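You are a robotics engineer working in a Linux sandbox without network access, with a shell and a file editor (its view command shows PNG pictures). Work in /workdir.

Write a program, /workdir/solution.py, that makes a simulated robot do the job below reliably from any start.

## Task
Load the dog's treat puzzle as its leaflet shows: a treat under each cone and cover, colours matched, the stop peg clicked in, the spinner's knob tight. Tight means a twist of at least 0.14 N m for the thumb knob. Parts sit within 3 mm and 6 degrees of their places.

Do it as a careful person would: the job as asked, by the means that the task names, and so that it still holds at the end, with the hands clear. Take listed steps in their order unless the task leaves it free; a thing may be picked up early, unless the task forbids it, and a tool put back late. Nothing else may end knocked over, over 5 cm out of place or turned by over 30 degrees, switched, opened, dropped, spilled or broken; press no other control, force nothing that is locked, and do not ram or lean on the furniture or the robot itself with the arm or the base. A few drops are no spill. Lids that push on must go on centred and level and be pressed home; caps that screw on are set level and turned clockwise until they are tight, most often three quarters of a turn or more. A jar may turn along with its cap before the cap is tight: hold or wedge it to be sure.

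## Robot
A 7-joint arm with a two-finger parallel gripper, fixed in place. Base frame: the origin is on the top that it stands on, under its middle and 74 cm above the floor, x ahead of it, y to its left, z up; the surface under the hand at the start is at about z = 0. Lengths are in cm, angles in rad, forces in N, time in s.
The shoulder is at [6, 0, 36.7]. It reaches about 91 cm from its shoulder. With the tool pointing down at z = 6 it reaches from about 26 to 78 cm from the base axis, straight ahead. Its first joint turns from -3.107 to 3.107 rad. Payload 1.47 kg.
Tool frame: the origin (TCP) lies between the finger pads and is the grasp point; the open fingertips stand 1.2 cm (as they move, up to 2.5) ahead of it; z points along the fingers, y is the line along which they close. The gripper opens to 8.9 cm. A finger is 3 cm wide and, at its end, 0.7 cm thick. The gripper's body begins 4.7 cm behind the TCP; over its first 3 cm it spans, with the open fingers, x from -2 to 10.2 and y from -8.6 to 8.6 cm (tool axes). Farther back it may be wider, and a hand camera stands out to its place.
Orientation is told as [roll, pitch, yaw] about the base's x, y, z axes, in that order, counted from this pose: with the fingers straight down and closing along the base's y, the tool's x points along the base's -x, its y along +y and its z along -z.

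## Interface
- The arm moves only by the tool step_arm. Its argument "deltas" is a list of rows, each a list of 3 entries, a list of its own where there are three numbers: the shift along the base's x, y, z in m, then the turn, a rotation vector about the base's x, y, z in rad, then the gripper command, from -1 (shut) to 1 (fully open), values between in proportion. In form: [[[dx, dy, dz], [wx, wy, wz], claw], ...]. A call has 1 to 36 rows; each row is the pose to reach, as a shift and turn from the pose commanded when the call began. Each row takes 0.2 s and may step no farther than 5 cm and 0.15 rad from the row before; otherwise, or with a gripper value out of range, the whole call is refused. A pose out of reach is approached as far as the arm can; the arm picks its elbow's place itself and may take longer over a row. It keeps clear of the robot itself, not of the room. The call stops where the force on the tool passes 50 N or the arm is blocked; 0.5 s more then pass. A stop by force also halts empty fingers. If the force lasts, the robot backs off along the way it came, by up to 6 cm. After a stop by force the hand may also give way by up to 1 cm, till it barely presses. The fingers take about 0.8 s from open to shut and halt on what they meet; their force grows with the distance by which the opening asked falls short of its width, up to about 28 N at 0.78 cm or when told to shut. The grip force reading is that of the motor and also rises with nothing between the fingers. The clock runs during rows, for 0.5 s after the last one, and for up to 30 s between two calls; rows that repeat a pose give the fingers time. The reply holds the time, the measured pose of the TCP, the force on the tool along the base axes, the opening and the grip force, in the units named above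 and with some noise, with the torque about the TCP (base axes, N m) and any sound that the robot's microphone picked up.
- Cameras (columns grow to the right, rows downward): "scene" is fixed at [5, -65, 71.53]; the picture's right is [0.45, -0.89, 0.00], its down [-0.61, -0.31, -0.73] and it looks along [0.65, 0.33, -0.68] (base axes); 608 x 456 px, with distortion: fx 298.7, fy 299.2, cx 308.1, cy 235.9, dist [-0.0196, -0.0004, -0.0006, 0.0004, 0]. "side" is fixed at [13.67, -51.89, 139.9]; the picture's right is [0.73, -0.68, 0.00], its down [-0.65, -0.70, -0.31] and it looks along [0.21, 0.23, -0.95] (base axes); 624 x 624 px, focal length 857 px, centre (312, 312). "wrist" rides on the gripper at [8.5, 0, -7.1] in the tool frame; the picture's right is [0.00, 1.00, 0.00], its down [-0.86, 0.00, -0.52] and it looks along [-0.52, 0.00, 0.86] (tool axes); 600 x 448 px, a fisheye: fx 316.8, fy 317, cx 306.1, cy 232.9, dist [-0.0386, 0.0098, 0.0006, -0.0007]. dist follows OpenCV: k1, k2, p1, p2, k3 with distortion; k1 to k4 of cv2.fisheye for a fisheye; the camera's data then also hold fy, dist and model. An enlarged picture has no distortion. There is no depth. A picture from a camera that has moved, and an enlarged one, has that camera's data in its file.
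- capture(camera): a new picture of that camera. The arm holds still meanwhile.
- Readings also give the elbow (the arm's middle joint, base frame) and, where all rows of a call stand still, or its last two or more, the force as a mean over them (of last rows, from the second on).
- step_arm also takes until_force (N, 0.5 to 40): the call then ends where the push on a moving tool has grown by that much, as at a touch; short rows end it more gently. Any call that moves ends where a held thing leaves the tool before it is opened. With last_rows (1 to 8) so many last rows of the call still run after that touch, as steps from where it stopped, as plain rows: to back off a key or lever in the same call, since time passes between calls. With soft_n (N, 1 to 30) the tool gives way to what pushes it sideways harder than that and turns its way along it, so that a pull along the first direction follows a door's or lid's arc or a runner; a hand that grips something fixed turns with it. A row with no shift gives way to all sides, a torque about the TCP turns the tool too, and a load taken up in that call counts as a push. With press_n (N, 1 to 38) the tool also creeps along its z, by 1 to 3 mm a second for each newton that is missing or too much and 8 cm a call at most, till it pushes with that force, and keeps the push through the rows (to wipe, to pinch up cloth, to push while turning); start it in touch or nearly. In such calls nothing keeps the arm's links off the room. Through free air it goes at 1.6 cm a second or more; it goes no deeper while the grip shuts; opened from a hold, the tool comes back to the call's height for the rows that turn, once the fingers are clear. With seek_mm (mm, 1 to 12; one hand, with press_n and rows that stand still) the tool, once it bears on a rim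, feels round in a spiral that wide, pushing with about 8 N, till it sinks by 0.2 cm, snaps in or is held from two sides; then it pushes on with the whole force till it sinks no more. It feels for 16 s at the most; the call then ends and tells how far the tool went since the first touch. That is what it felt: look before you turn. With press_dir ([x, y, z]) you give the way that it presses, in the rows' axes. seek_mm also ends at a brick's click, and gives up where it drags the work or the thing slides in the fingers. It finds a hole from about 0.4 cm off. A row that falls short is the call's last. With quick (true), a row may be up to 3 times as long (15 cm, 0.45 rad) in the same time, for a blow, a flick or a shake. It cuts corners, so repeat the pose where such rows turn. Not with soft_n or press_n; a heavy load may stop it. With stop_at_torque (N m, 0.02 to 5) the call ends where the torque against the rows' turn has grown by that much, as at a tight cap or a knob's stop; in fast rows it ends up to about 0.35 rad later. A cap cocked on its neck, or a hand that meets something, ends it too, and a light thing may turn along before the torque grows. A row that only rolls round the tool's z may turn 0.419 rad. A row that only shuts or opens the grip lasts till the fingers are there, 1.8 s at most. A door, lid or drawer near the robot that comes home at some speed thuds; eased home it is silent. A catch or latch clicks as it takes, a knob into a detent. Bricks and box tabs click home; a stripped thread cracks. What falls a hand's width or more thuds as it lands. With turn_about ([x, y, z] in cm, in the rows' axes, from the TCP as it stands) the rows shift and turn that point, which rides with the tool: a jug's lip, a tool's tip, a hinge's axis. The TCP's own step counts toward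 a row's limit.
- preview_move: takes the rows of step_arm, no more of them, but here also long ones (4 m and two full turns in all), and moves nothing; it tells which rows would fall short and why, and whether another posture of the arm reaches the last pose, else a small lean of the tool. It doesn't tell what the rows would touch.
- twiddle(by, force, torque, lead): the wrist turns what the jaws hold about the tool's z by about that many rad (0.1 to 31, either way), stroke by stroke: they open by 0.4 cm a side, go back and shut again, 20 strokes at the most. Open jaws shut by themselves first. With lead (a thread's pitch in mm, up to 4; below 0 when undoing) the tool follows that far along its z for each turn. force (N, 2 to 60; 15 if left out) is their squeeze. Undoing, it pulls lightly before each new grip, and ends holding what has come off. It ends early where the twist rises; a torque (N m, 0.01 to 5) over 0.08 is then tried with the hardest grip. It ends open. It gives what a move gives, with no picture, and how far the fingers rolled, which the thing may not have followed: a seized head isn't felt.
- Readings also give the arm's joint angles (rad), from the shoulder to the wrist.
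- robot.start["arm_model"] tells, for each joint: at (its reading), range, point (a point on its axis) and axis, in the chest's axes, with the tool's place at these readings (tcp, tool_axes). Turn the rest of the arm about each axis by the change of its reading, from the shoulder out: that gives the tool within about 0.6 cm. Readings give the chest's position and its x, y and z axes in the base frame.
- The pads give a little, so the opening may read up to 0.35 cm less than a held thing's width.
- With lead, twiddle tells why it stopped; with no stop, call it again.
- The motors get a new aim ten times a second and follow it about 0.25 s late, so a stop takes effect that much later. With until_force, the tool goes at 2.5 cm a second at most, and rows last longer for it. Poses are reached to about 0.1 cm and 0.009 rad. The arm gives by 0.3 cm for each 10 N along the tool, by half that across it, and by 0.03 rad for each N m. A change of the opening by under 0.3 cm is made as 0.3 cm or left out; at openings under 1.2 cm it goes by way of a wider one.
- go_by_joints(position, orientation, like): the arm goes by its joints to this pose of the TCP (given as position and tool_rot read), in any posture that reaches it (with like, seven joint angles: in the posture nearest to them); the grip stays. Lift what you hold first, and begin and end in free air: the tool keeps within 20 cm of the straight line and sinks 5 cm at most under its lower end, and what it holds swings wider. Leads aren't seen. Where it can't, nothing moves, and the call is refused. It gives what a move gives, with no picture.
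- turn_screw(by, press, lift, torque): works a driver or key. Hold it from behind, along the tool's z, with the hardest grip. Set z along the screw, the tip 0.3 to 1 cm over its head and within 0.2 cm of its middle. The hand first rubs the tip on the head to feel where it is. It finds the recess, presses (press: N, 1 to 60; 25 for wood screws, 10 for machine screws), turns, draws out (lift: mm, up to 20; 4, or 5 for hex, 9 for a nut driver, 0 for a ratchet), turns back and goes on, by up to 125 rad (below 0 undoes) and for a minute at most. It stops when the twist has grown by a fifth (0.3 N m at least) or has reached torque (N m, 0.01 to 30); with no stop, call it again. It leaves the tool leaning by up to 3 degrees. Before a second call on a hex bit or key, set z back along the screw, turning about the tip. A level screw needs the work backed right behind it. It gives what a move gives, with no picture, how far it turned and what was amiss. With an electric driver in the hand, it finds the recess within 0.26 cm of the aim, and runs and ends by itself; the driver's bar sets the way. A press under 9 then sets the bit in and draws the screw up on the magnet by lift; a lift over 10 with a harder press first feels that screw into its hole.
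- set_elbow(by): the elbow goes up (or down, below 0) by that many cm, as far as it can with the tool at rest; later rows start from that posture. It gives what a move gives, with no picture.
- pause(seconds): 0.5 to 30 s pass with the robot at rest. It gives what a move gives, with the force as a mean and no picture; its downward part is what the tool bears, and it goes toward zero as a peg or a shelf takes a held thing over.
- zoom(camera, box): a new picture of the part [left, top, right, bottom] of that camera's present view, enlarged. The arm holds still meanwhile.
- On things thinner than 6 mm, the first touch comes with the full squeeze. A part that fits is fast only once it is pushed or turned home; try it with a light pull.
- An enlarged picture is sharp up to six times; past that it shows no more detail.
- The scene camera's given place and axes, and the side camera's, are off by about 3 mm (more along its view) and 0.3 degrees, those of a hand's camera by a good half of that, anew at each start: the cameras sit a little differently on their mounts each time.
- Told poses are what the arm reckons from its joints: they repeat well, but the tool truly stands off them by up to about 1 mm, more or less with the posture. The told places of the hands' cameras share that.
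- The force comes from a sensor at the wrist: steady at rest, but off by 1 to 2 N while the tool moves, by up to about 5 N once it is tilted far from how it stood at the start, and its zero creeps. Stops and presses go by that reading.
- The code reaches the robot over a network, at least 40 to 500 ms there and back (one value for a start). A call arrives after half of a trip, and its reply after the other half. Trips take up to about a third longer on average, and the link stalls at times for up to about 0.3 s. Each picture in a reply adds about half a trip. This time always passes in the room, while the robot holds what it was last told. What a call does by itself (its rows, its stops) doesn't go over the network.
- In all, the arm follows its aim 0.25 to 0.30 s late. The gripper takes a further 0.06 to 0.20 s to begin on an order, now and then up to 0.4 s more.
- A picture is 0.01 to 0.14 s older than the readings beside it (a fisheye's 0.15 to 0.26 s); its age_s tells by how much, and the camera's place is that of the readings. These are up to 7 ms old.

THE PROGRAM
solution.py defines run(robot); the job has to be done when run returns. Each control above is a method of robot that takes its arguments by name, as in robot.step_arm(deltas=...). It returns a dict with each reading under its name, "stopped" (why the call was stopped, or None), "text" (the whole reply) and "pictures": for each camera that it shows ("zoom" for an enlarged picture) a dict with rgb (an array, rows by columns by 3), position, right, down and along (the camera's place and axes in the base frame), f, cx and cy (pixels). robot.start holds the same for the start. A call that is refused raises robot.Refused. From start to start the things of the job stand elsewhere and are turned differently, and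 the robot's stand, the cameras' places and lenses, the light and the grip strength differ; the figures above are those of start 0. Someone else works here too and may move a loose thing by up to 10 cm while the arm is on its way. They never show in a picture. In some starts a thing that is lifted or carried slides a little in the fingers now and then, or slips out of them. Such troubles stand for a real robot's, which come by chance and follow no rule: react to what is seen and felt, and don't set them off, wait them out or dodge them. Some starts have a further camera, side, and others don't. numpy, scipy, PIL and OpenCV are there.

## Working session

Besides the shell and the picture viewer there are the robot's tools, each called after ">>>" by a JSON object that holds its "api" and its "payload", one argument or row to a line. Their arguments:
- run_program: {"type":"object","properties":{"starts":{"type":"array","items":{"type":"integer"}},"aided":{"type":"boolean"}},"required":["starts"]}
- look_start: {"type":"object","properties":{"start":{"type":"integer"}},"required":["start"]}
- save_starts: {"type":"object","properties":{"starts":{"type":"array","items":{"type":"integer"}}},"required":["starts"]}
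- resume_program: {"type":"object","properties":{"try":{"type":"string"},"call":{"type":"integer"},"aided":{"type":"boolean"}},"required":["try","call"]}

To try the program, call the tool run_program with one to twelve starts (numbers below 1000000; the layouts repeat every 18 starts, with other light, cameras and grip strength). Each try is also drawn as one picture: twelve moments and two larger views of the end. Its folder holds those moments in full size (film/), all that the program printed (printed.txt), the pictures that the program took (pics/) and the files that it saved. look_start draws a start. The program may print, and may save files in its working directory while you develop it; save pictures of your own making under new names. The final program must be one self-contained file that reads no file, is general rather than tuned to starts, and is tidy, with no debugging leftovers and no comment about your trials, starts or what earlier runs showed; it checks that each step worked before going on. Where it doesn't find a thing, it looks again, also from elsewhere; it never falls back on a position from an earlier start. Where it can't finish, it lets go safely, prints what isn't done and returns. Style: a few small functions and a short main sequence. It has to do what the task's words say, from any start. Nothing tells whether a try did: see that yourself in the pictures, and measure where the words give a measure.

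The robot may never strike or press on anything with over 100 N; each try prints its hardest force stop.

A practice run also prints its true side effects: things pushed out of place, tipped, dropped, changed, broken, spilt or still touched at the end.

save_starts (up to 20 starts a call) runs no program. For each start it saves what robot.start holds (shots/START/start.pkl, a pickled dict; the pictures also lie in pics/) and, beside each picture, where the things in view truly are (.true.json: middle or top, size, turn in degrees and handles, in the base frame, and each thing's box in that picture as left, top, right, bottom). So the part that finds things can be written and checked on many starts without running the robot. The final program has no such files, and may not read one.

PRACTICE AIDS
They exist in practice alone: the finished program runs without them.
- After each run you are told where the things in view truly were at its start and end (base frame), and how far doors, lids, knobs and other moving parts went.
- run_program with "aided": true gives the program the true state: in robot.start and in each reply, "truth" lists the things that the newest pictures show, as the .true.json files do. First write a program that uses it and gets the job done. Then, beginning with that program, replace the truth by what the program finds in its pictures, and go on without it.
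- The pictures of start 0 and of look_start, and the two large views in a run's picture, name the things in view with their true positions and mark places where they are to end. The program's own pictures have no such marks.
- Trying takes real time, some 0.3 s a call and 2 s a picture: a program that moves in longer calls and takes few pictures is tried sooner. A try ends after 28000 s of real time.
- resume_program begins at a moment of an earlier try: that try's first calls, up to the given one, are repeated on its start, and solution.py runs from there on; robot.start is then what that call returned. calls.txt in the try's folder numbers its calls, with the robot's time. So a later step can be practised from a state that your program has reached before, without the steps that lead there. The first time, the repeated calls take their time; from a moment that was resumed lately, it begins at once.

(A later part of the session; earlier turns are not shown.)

```bash
cd /workdir && ls && cat build.sh && cat src/1_shapes.py
```

```text
base.py
board_views.pkl
build.sh
main.py
part_views.pkl
pics
runs
shots
solution.py
src
start0
tools
#!/bin/bash
cd /workdir; cat src/[1-9]_*.py > main.py; cp main.py solution.py
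for f in "$@"; do cat src/$f.py >> solution.py; done
"""Load the dog's treat puzzle in the leaflet's order: treats, covers, stop peg, cones, spinner, knob.

Lengths are in cm and angles in rad. A pose is a 4 x 4 matrix; a part's origin is the middle of its foot.
Things are found by fitting their outlines to the edges in the hand camera's pictures.
"""
from dataclasses import dataclass, field

import cv2
import numpy as np
from scipy.ndimage import gaussian_filter1d
from scipy.optimize import least_squares
from scipy.spatial.transform import Rotation


class Trouble(Exception):
    """A step did not work."""


# ---------------------------------------------------------------- poses

def frame(x=0.0, y=0.0, z=0.0, yaw=0.0, pitch=0.0, roll=0.0):
    pose = np.eye(4)
    pose[:3, :3] = Rotation.from_euler("xyz", [roll, pitch, yaw]).as_matrix()
    pose[:3, 3] = x, y, z
    return pose


def twist(delta):
    """The pose given by a shift and a rotation vector."""
    pose = np.eye(4)
    pose[:3, :3] = cv2.Rodrigues(np.array(delta[3:], float))[0]
    pose[:3, 3] = delta[:3]
    return pose


def apply(pose, points):
    return np.asarray(points) @ np.swapaxes(pose[..., :3, :3], -1, -2) + pose[..., None, :3, 3]


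def shifted(pose, shift):
    return twist([*shift, 0, 0, 0]) @ pose


def raised(pose, height):
    return shifted(pose, (0, 0, height))


def apart(a, b):
    """The level distance between two poses."""
    return np.linalg.norm(a[:2, 3] - b[:2, 3])


def yaw_of(pose):
    return np.arctan2(pose[1, 0], pose[0, 0])


def tilt_of(pose):
    return np.arccos(np.clip(pose[2, 2], -1, 1))


def wrap(angle, period=2 * np.pi):
    return (angle + period / 2) % period - period / 2


def unit(vectors):
    return vectors / np.linalg.norm(vectors, axis=-1, keepdims=True)


inv = np.linalg.inv


# ---------------------------------------------------------------- shapes

class Solid:
    """A convex body: a rectangle of half sizes `core` at `at`, padded by a radius at each (radius, height)."""

    def __init__(self, profile, at=(0, 0), core=(0, 0)):
        self.at, self.core = np.array(at, float), np.array(core, float)
        self.radius = max(radius for radius, _ in profile)
        self.low, self.high = profile[0][1], profile[-1][1]
        angles = (np.arange(32) + 0.5) * np.pi / 16
        rim = np.column_stack([np.cos(angles), np.sin(angles)])
        self.points = np.unique(np.vstack([
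            np.column_stack([self.at + np.sign(rim) * self.core + radius * rim, np.full(len(rim), height)])
            for radius, height in profile]), axis=0)

    def distance(self, points):
        level = np.linalg.norm(np.maximum(abs(points[..., :2] - self.at) - self.core, 0), axis=-1) - self.radius
        upright = np.maximum(self.low - points[..., 2], points[..., 2] - self.high)
        return np.hypot(np.maximum(level, 0), np.maximum(upright, 0)) + np.minimum(np.maximum(level, upright), 0)


def block(half, low, high, at=(0, 0), corner=0.0):
    return Solid([(corner, low), (corner, high)], at, np.subtract(half, corner))


@dataclass(eq=False)
class Kind:
    name: str
    colour: str
    solids: list
    width: float  # between the pads
    grip_height: float  # of the fingertips over the part's foot
    twists: tuple = (0.0,)  # the hand's headings on the part that give a sound grip
    symmetry: int = 24  # the number of turns that leave the part the same
    points: np.ndarray = field(init=False)

    def __post_init__(self):
        self.points = np.vstack([solid.points for solid in self.solids])
        self.height = self.points[:, 2].max()
        self.model = {self.colour: self.solids}
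        self.turns = [frame(yaw=2 * np.pi * k / self.symmetry) for k in range(self.symmetry)]


@dataclass(eq=False)
class Thing:
    kind: Kind
    pose: np.ndarray


def cover(colour):
    solids = [block((2.72, 2.52), 0, 0.6, corner=0.45), block((1.08, 1.08), 0.6, 3.35, corner=0.15)]
    return Kind(f"{colour} cover", colour, solids, 2.2, 1.9, (0.0, np.pi / 2), 2)


def cone(colour):
    solids = [Solid([(2.3, 0), (2.3, 1.05), (1.1, 2.2)]), Solid([(1.1, 2.2), (1.1, 3.6)]),
              Solid([(1.1, 3.6), (1.42, 4.0), (1.42, 4.55), (0.9, 5.2)])]
    return Kind(f"{colour} cone", colour, solids, 2.8, 3.2)


TREAT = Kind("treat", "brown", [Solid([(1.24, 0), (1.24, 1.4), (1.05, 1.6)])], 2.5, 0.65)
COVERS = [cover("yellow"), cover("green")]
PEG = Kind("stop peg", "black", [Solid([(1.0, 0), (1.0, 1.2)]), Solid([(1.35, 1.2), (1.35, 2.9), (1.05, 3.2)])],
           2.7, 1.7)
CONES = [cone("purple"), cone("blue"), cone("red")]
BONE = Kind("spinner", "white",
            [block((4.6, 0.92), 0, 1.6), Solid([(1.52, 0), (1.52, 1.6)])]
            + [Solid([(1.15, 0), (1.15, 1.45), (1.0, 1.6)], (x, y)) for x in (-4.6, 4.6) for y in (-0.95, 0.95)],
            3.0, 0.6, (0.0, 0.2, -0.2), 2)
KNOB = Kind("thumb knob", "orange", [Solid([(1.1, 0), (1.1, 1.2)]), Solid([(1.58, 1.2), (1.58, 2.6), (1.4, 2.8)])],
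            3.2, 1.4)
KINDS = [TREAT, *COVERS, PEG, *CONES, BONE, KNOB]

# The board, in its own frame: x runs along the covers' channel towards its mouth, the rings lie at +y.
BOARD_TOP = 2.8
CHANNEL_Y = -6.2
RINGS = {"purple": (-7.0, 1.2), "blue": (-2.5, 6.8), "red": (-11.5, 6.8)}
SLOTS = {"yellow": (-11.5, CHANNEL_Y), "green": (-3.5, CHANNEL_Y)}
MOUTH = (7.3, CHANNEL_Y)
PEG_HOLE = (5.2, CHANNEL_Y)
POST, POST_TOP = (8.5, 4.5), 5.6
SLAB = block((16.05, 11.05), 0.1, BOARD_TOP - 0.05, corner=2.2)
RAILS = [block((9.4, 0.85), BOARD_TOP, 4.1, (-5.6, CHANNEL_Y + side)) for side in (-2.75, 2.75)]
RAILS.append(block((0.4, 3.6), BOARD_TOP, 4.1, (-14.7, CHANNEL_Y)))
RING_SOLIDS = {colour: [Solid([(2.75, BOARD_TOP), (2.75, 3.45), (2.65, 3.56)], at)] for colour, at in RINGS.items()}
PATCHES = {colour: [block((2.7, 0.6), 4.11, 4.11, (x, -9.05))] for colour, (x, _) in SLOTS.items()}
BOARD_MODEL = {"wood": [SLAB], **RING_SOLIDS, **PATCHES}
BOARD_SOLIDS = [SLAB, *RAILS, *sum(RING_SOLIDS.values(), []), Solid([(0.7, BOARD_TOP), (0.7, POST_TOP)], POST)]

# The leaflet leans back on its easel, from its foot at -y to its head.
LEAFLET_HALF, LEAFLET_FOOT, LEAFLET_HEAD = 21.0, np.array([-9.65, 0.0]), np.array([5.3, 26.5])
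LEAFLET_FACE = np.array([[x, *edge] for x in (-LEAFLET_HALF, LEAFLET_HALF) for edge in (LEAFLET_FOOT, LEAFLET_HEAD)])
EASEL = np.vstack([LEAFLET_FACE, [[-LEAFLET_HALF, 9.65, 0], [LEAFLET_HALF, 9.65, 0]]])

# The robot.
SHOULDER = np.array([6.0, 0.0, 36.7])
STAND = [block((13.8, 17.2), 7.5, 10.0, (0.2, 4.0)), Solid([(12.0, 0), (12.0, 8.0)]),
         Solid([(6.5, 10), (6.5, 42)], SHOULDER[:2])]
FULL_GAP = 8.9


def tip_reach(gap):
    """How far the fingertips stand ahead of the TCP."""
    return np.interp(gap, [0, 1.8, 2.7, 3.6, 4.5, 6.7, 8.9], [2.4, 2.5, 2.49, 2.44, 2.33, 1.91, 1.22])


def finger_boxes(gap):
    """The fingers and their links as boxes (x, y and z range) in the tool frame."""
    tip, inner = tip_reach(gap), gap / 2
    boxes = [((-1.5, 1.5), (inner, inner + 0.7), (tip - 1.6, tip)),
             ((-1.5, 1.5), (inner, inner + 1.1), (tip - 3.6, tip - 1.6)),
             ((-1.5, 1.5), (inner + 0.3, inner + 2.4), (tip - 5.6, tip - 3.2)),
             ((-1.3, 1.3), (inner + 0.6, 5.8 + gap / 3), (tip - 9.0, tip - 5.0))]
    return boxes + [(x, (-y[1], -y[0]), z) for x, y, z in boxes]


PALM_BOXES = [((-2.7, 2.7), (-5.3, 5.3), (-9.0, -4.7)), ((-3.7, 3.7), (-5.3, 5.3), (-19.0, -9.0)),
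              ((-5.7, -3.0), (-2.5, 2.5), (-13.0, -8.3))]
CAMERA_BOX = ((6.8, 10.8), (-1.6, 1.6), (-10.5, -6.0))
CAMERA = twist([8.5, 0, -7.1, 0, 0, 0]) @ frame(pitch=-0.5435) @ frame(yaw=np.pi / 2)


def box_points(box, spacing):
    """Points on a box's faces."""
    axes = [np.linspace(low, high, int(np.ceil((high - low) / spacing)) + 1) for low, high in box]
    points = np.stack(np.meshgrid(*axes), -1).reshape(-1, 3)
    return points[((points == points.min(0)) | (points == points.max(0))).any(1)]
```

```bash
cd /workdir && cat src/2_vision.py && cat base.py
```

```text
# ---------------------------------------------------------------- pictures

HUES = {"red": (0, 2.5), "brown": (16, 1.6), "orange": (26, 1.6), "wood": (38, 1.0), "yellow": (54, 2.6),
        "green": (131, 1.0), "blue": (220, 1.8), "purple": (266, 1.8)}  # hue in degrees, and how narrow it is


class View:
    """A picture with its camera. `hidden` marks the pixels that say nothing about what is sought."""

    def __init__(self, picture):
        self.picture = picture
        self.told = np.eye(4)
        self.told[:3] = np.column_stack([picture[key] for key in ("right", "down", "along", "position")])
        self.pose = self.told
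        self.focal = np.array([picture["f"], picture.get("fy", picture["f"])])
        self.middle = np.array([picture["cx"], picture["cy"]]) - 0.5
        self.rgb = balanced(picture["rgb"])
        self.hidden = np.zeros(self.rgb.shape[:2], bool)
        self.scores = {}
        if picture.get("model") == "fisheye":
            rows, columns = np.indices(self.hidden.shape)
            self.hidden = np.hypot(columns - self.middle[0], rows - self.middle[1]) > picture["f"]

    def stretch(self, angle):
        """The lens's image radius, in focal lengths, at this angle from its axis."""
        model, k = self.picture.get("model"), self.picture.get("dist")
        if model == "fisheye":
            return angle * np.polyval([*k[::-1], 1], angle ** 2)
        radius = np.tan(np.minimum(angle, 1.2))
        return radius * np.polyval([k[4], k[1], k[0], 1], radius ** 2) if model == "radial" else radius

    def project(self, points, pose=None):
        pose = self.pose if pose is None else pose
        local = (points - pose[:3, 3]) @ pose[:3, :3]
        off_axis = np.hypot(local[..., :1], local[..., 1:2]) + 1e-9
        return self.middle + self.focal * local[..., :2] * self.stretch(np.arctan2(off_axis, local[..., 2:])) / off_axis

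    def onto(self, pixels, height):
        """The points of a level plane that these pixels show."""
        flat = (np.asarray(pixels, float) - self.middle) / self.focal
        radius = np.linalg.norm(flat, axis=-1, keepdims=True) + 1e-9
        angles = np.linspace(0, 1.2, 400)
        angle = np.interp(radius, self.stretch(angles), angles)
        rays = np.concatenate([flat / radius * np.sin(angle), np.cos(angle)], -1) @ self.pose[:3, :3].T
        return self.pose[:3, 3] + rays * (height - self.pose[2, 3]) / np.minimum(rays[..., 2:], -1e-3)

    def scale(self, point):
        """Pixels to the cm at this point."""
        return self.focal[0] / np.linalg.norm(point - self.pose[:3, 3])

    def lookup(self, image, pixels, outside):
        columns, rows = np.moveaxis(np.rint(pixels).astype(int), -1, 0)
        inside = (columns >= 0) & (columns < image.shape[1]) & (rows >= 0) & (rows < image.shape[0])
        return np.where(inside, image[rows * inside, columns * inside], outside)

    def sees(self, points):
        return ~self.lookup(self.hidden, self.project(points), True)

    def paint(self, bodies, margin=0.0):
        """The pixels covered by these convex bodies, each given as points."""
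        mask = np.zeros(self.hidden.shape, np.uint8)
        for points in bodies:
            if len(points) < 10:
                steps = np.linspace(0, 1, 12)[:, None, None, None]
                points = (points[:, None] * steps + points * (1 - steps)).reshape(-1, 3)
            points = points[unit(points - self.pose[:3, 3]) @ self.pose[:3, 2] > 0.3]
            if len(points) > 2:
                hull = cv2.convexHull(np.rint(self.project(points)).astype(np.int32))
                cv2.fillConvexPoly(mask, hull, 1)
                cv2.polylines(mask, [hull], True, 1, 1 + int(2 * margin * self.scale(points.mean(0))))
        return mask > 0

    def score(self, colour):
        if colour not in self.scores:
            self.scores[colour] = colour_score(self.rgb, colour).astype(np.float32)
        return self.scores[colour]


def balanced(rgb):
    """The picture, smoothed a little, with its greys made neutral and of a set brightness."""
    image = cv2.GaussianBlur(rgb.astype(np.float32), (0, 0), 0.7)
    pixels = image[::4, ::4].reshape(-1, 3)
    grey = pixels[(np.ptp(pixels, axis=1) < 0.28 * pixels.max(1)) & (pixels.max(1) > 30) & (pixels.max(1) < 235)]
    if len(grey) < 100:
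        return image
    return image / np.median(grey / grey.mean(1, keepdims=True), axis=0).astype(np.float32)


def colour_score(rgb, colour):
    """High where the picture has this colour; about 0 on the grey table."""
    hue, saturation, value = cv2.split(cv2.cvtColor(rgb, cv2.COLOR_RGB2HSV))
    if colour == "white":
        return np.log(rgb.min(2) + 20) * 0.6 - saturation
    if colour == "black":
        red, blue = np.log(rgb[..., 0] + 12), np.log(rgb[..., 2] + 12)
        return 1.5 * np.minimum(blue - red, 0.2) - red
    centre, narrow = HUES[colour]
    off = np.radians(hue - centre)
    score = np.maximum(saturation * value / (value + 12) * (np.cos(off) - narrow * abs(np.sin(off))), 0)
    return score


# ---------------------------------------------------------------- fitting outlines

def outline(view, bodies, pose, spacing):
    """Points on the outline of a union of convex bodies as the camera sees it, and the outline's directions there."""
    eye = apply(inv(pose), view.pose[:3, 3])[0]
    ahead = unit(np.vstack(bodies).mean(0) - eye)
    right = unit(np.cross(pose[:3, :3].T @ view.pose[:3, 1], ahead))
    axes = np.column_stack([right, np.cross(ahead, right), ahead])

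    def flat(points):
        local = (points - eye) @ axes
        return (1000 * local[:, :2] / np.maximum(local[:, 2:], 0.5)).astype(np.float32)

    rims = [points[cv2.convexHull(flat(points), returnPoints=False).ravel()] for points in bodies]
    places, directions = [], []
    for rim in rims:
        sides = np.roll(rim, -1, 0) - rim
        ends = np.concatenate([[0], np.cumsum(np.linalg.norm(sides, axis=1))])
        along = np.arange(spacing / 2, ends[-1], spacing)
        side = np.searchsorted(ends, along) - 1
        points = rim[side] + unit(sides[side]) * (along - ends[side])[:, None]
        free = np.ones(len(points), bool)
        for other in (flat(other) for other in rims if other is not rim):
            free &= [cv2.pointPolygonTest(other, pixel, True) < -1 for pixel in flat(points).tolist()]
        places.append(points[free])
        directions.append(unit(sides[side])[free])
    return np.vstack(places), np.vstack(directions)


def edges(view, colour, bodies, pose, reach):
    """Where the colour ends within `reach` of the outline: model points, their pixels, the normals, and how
    many of the outline's points were in view."""
    size = np.ptp(np.vstack(bodies), axis=0).max()
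    points, directions = outline(view, bodies, pose, max(0.15, size / 45))
    world = apply(pose, points)
    pixels = view.project(world)
    normals = unit(view.project(apply(pose, points + 0.01 * directions)) - pixels + 1e-9)[:, ::-1] * [1, -1]
    width = np.clip(reach * view.scale(world.mean(0)), 2.5, 60)
    clear = ~view.lookup(view.hidden, pixels[:, None] + normals[:, None] * np.array([[-3], [0], [3]]), True).any(1)
    points, pixels, normals = points[clear], pixels[clear], normals[clear]
    if not len(points):
        return points, pixels, normals, 0
    steps = np.arange(-width - 2, width + 2, 0.25)
    grid = (pixels[:, None] + normals[:, None] * steps[:, None]).astype(np.float32)
    profile = cv2.remap(view.score(colour), grid, None, cv2.INTER_LINEAR, borderMode=cv2.BORDER_REPLICATE)
    drop = -10 * gaussian_filter1d(profile, 4, axis=1, order=1, mode="nearest")
    drop[view.lookup(view.hidden, grid, True)] = 0
    best = (drop * np.exp(-0.5 * (steps / width) ** 2)).argmax(1)
    found = (drop[np.arange(len(best)), best] > 0.05) & (abs(steps[best]) < width)
    return points[found], (pixels + normals * steps[best, None])[found], normals[found], len(points)


class Match:
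    """The edges that one view shows near a model's outlines."""

    def __init__(self, view, model, pose, reach):
        found = [edges(view, colour, [getattr(body, "points", body) for body in bodies], pose, reach)
                 for colour, bodies in model.items()]
        self.view = view
        self.points, self.pixels, self.normals = (np.vstack([part[k] for part in found]) for k in range(3))
        self.in_view = sum(part[3] for part in found)
        self.scale = view.scale(pose[:3, 3])

    def errors(self, pose, camera=None):
        """Each edge's distance from the outline, in cm."""
        pixels = self.view.project(apply(pose, self.points), camera)
        return ((pixels - self.pixels) * self.normals).sum(1) / self.scale


@dataclass
class Fit:
    pose: np.ndarray
    hits: int  # the outline's points that lie on an edge
    share: float  # of those in view
    error: float


ON_TABLE = (3, 3, 0, 0, 0, 1)
ROUND_ON_TABLE = (3, 3, 0, 0, 0, 0)


def fit(views, model, pose, spread, reaches):
    """The pose near this one that puts the model's outlines on the views' edges. `spread` tells how far each of
    the three shifts and turns, in the model's frame, may be expected to go."""
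    spread, delta = np.array(spread, float), np.zeros(6)
    for reach in reaches:
        matches = [Match(view, model, pose @ twist(delta * spread), reach) for view in views]
        noise = max(reach / 4, 0.4 / matches[0].scale)

        def errors(values):
            moved = pose @ twist(values * spread)
            misfit = np.concatenate([match.errors(moved) for match in matches]) / noise
            return np.concatenate([np.sign(misfit) * np.sqrt(np.log1p(misfit ** 2)), values])

        delta = least_squares(errors, delta, method="lm", max_nfev=60).x
    pose = pose @ twist(delta * spread)
    misfit = abs(np.concatenate([match.errors(pose) for match in matches]))
    hits = misfit < max(0.12, 1.2 / matches[0].scale)
    in_view = max(sum(match.in_view for match in matches), 1)
    return Fit(pose, hits.sum(), hits.sum() / in_view, (np.minimum(misfit, 0.3).sum() + 0.3 * (in_view - len(hits))) / in_view)


def calibrate(views, board):
    """The hand camera's offset on its mount, from views of the board with different headings."""
    spread, values = np.array([0.2] * 3 + [0.004] * 3 + [1, 1, 0.1]), np.zeros(9)

    def unpack(values):
        scaled = values * spread
        return twist(scaled[:6]), board @ frame(scaled[6], scaled[7], 0, scaled[8])

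    for reach in (0.6, 0.3, 0.15, 0.15):
        mount, pose = unpack(values)
        for view in views:
            view.pose = view.told @ mount
        matches = [Match(view, BOARD_MODEL, pose, reach) for view in views]

        def errors(values):
            mount, pose = unpack(values)
            misfit = np.concatenate([match.errors(pose, match.view.told @ mount) for match in matches]) / (reach / 3)
            return np.concatenate([np.sign(misfit) * np.sqrt(np.log1p(misfit ** 2)), 3 * values])

        values = least_squares(errors, values, method="lm", max_nfev=100).x
    return unpack(values)


# ---------------------------------------------------------------- finding things

def best_poses(views, probes, places, yaws, count):
    """The level poses at which weighted probe points, (score of a view, points, weight), gather the most."""
    totals = np.zeros((len(yaws), len(places)))
    for view in views:
        for score, points, weight in probes:
            image = np.where(view.hidden, 0, score(view))
            for k, yaw in enumerate(yaws):
                pixels = view.project(apply(frame(yaw=yaw), points) + places[:, None])
                totals[k] += weight * view.lookup(image, pixels, 0).mean(1)
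    order = np.unravel_index(np.argsort(-totals, axis=None)[:count], totals.shape)
    return [frame(*places[place], yaws[yaw]) for yaw, place in zip(*order)]


def level_grid(xs, ys, height=0.0):
    return np.array([[x, y, height] for x in xs for y in ys])


def find_board(view):
    """The board's pose from one picture, or None."""
    def blurred(colour):
        return lambda view: cv2.GaussianBlur(np.minimum(view.score(colour), 0.3), (0, 0), 2)

    places = level_grid(np.arange(-40, 85, 1.5), np.arange(-80, 80, 1.5))
    places = places[view.lookup(view.score("wood"), view.project(places + [0, 0, BOARD_TOP]), 0) > 0.1]
    if not len(places):
        return None
    probes = [(blurred(colour), solids[0].points[::9], 1.0) for colour, solids in RING_SOLIDS.items()]
    probes += [(blurred(colour), level_grid((x - 1.5, x, x + 1.5), [-9.05], 4.1), 0.7) for colour, (x, _) in SLOTS.items()]
    probes += [(blurred("wood"), level_grid((2, 8, 14), (-9, 0, 9), BOARD_TOP), 1.0)]
    guesses = best_poses([view], probes, places, np.radians(np.arange(0, 360, 8)), 3)
    found = max((fit([view], BOARD_MODEL, guess, ON_TABLE, (2, 1.2, 0.6, 0.3)) for guess in guesses),
                key=lambda found: found.hits)
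    return found.pose if found.hits > 90 and found.share > 0.4 else None


def find_leaflet(views, board):
    """The leaflet's pose: a white face that stands behind the board, with dark table along its foot."""
    def paper(view):
        white = view.score("white")
        table = np.percentile(white[~view.hidden], 25)
        return cv2.blur(np.clip((white - table) / 0.2 - 2, -1, 1), (3, 3))

    def face(xs, ups):
        return np.array([[x, *(LEAFLET_FOOT + up * (LEAFLET_HEAD - LEAFLET_FOOT))] for x in xs for up in ups])

    across = np.linspace(-19.5, 19.5, 7)
    beside = np.vstack([level_grid(across, [-12.0]), level_grid((-24, 24), (-10, -7, -4))])
    probes = [(paper, face(across, (0.04, 0.3, 0.6, 0.95)), 1.0), (paper, face(across, [0.03]), 0.5), (paper, beside, -1.2)]
    places = apply(board, level_grid(np.arange(-36, 37, 2.0), np.arange(14, 52, 2.0)))
    guess = best_poses(views, probes, places, yaw_of(board) + np.radians(np.arange(-48, 49, 6)), 1)[0]
    return fit(views, {"white": [LEAFLET_FACE]}, guess, ON_TABLE, (2.5, 1.5, 0.8, 0.4))


def blobs(view, kind, covered):
    """The pixels of each patch that has the part's colour and isn't `covered`."""
    score = view.score(kind.colour)
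    if kind.colour in HUES:
        mask = score > 0.17
    else:
        size = int(7 * view.scale(view.onto(view.middle, 0))) | 1
        filled = np.where(covered, np.median(score[~covered]), score).astype(np.float32)
        ground = cv2.morphologyEx(filled, cv2.MORPH_OPEN, np.ones((size, size), np.uint8))
        mask = score - ground > (0.35 if kind is BONE else 0.42)
    mask = cv2.morphologyEx((mask & ~covered).astype(np.uint8), cv2.MORPH_OPEN, np.ones((3, 3), np.uint8))
    contours, _ = cv2.findContours(mask, cv2.RETR_EXTERNAL, cv2.CHAIN_APPROX_NONE)
    return [contour[:, 0] for contour in contours if len(contour) > 12]


def guesses(view, kind, contour, floor):
    """Upright poses of the part that might explain this patch."""
    points = view.onto(contour, floor + min(kind.height / 2, 1.0 if kind in COVERS else 9))
    (x, y), sides, angle = cv2.minAreaRect(points[:, :2].astype(np.float32))
    yaw = np.radians(angle) + (sides[1] > sides[0]) * np.pi / 2
    pose = frame(x, y, floor, yaw)
    if np.hypot(x - SHOULDER[0], y) > 100:
        return []
    expected = view.paint([apply(pose, solid.points) for solid in kind.solids]).sum()
    if not 0.35 * expected < cv2.contourArea(contour) < 2.5 * expected:
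        return []
    return [pose @ frame(yaw=turn) for turn in ((0, np.pi / 2) if kind in COVERS else (0,))]


def fit_part(view, kind, pose, reaches=(0.9, 0.5, 0.25, 0.15)):
    return fit([view], kind.model, pose, ON_TABLE if kind.symmetry == 2 else ROUND_ON_TABLE, reaches)


def has_colour(view, kind, pose):
    """Whether the picture has the part's colour inside its outline."""
    inside = view.paint([apply(pose, solid.points) for solid in kind.solids]) & ~view.hidden
    if inside.sum() < 10:
        return False
    if kind.colour in HUES:
        rivals = {colour: np.median(view.score(colour)[inside]) for colour in HUES if colour != "wood"}
        return rivals[kind.colour] >= max(0.15, *rivals.values())
    colour = np.median(view.rgb[inside], axis=0)
    return np.ptp(colour) < 0.35 * colour.max() + 4 and (kind is BONE or colour[2] > colour[0])


def detect(view, kind, covered, floor=0.0):
    """The fits of all upright parts of this kind that the view shows, the best first."""
    found = []
    for contour in blobs(view, kind, covered):
        fits = [fit_part(view, kind, pose) for pose in guesses(view, kind, contour, floor)]
        best = min(fits, key=lambda found: found.error, default=None)
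        if best and best.share > 0.6 and best.hits > 20 and has_colour(view, kind, best.pose):
            found.append(best)
    return sorted(found, key=lambda found: found.error)


def hand_bodies(tool, gap):
    return [apply(tool, box_points(box, 1.0)) for box in finger_boxes(gap) + PALM_BOXES[:1]]
import numpy as np, time
from PIL import Image
from scipy.spatial.transform import Rotation as Rot
DOWN=np.diag([-1.,1,-1])
def rot_of(r): return Rot.from_euler('xyz',r['tool_rot']).as_matrix()@DOWN
def tool(yaw,tilt=0,az=0):
    return (Rot.from_rotvec(tilt*np.array([np.sin(az),-np.cos(az),0]))*Rot.from_euler('z',yaw)).as_matrix()@DOWN
class Arm:
    def __init__(s,robot):
        s.robot=robot; s.r=robot.start; s.p=np.array(s.r['position']); s.R=rot_of(s.r); s.claw=1.
    def rows(s,p,R,step=3.,turn=0.12,claw=None,n=1):
        claw=s.claw if claw is None else claw
        d=np.array(p)-s.p; w=Rot.from_matrix(R@s.R.T).as_rotvec()
        n=int(max(n,np.ceil(np.linalg.norm(d)/step),np.ceil(np.linalg.norm(w)/turn)))
        return [[(d*k/n/100).tolist(),(w*k/n).tolist(),claw] for k in range(1,n+1)]
    def move(s,p,R=None,step=3.,claw=None,hold=0,**kw):
        R=s.R if R is None else R
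        rows=s.rows(p,R,step,claw=claw); rows+=rows[-1:]*hold
        s.r=s.robot.step_arm(deltas=rows,**kw)
        if claw is not None: s.claw=claw
        if s.r['stopped']: s.p=np.array(s.r['position']); s.R=rot_of(s.r); print('STOP',s.r['text'])
        else: s.p=np.array(p,float); s.R=R
        return s.r
    def joints(s,p,R,like=None):
        kw={} if like is None else dict(like=list(map(float,like)))
        s.r=s.robot.go_by_joints(position=list(map(float,p)),orientation=Rot.from_matrix(R@DOWN).as_euler('xyz').tolist(),**kw)
        s.p=np.array(p,float); s.R=R
        return s.r
    def preview(s,p,R):
        return s.robot.preview_move(deltas=s.rows(p,R,1000,10))

class Kin:
    def __init__(s,start):
        m=start['arm_model']; o=np.array(start['chest position'])
        s.q0=np.array(m['at']); s.lim=np.array(m['range']); s.pt=np.array(m['point'])+o
        s.ax=np.array(m['axis']); s.ax/=np.linalg.norm(s.ax,axis=1)[:,None]
        s.tcp=np.array(m['tcp'])+o; s.R=Rot.from_matrix(np.array(m['tool_axes']).T).as_matrix()
    def fk(s,q):
        Rs=Rot.from_rotvec(s.ax*(q-s.q0)[:,None]).as_matrix()
        R=np.eye(3); t=np.zeros(3); P=[];A=[]
        for i in range(7):
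            P.append(R@s.pt[i]+t); A.append(R@s.ax[i])
            t=t+R@(s.pt[i]-Rs[i]@s.pt[i]); R=R@Rs[i]
        return R@s.tcp+t,R@s.R,np.array(P),np.array(A)
    def ik(s,p,R,q,it=60):
        q=np.array(q,float)
        for _ in range(it):
            p1,R1,P,A=s.fk(q)
            e=np.r_[(np.array(p)-p1)/30,Rot.from_matrix(R@R1.T).as_rotvec()]
            if np.abs(e).max()<1e-4: break
            J=np.vstack([np.cross(A,p1-P).T/30,A.T])
            dq=J.T@np.linalg.solve(J@J.T+1e-3*np.eye(6),e)
            q=np.clip(q+dq*min(1,.4/np.abs(dq).max()),s.lim[:,0],s.lim[:,1])
        return q,np.abs(e).max()
```

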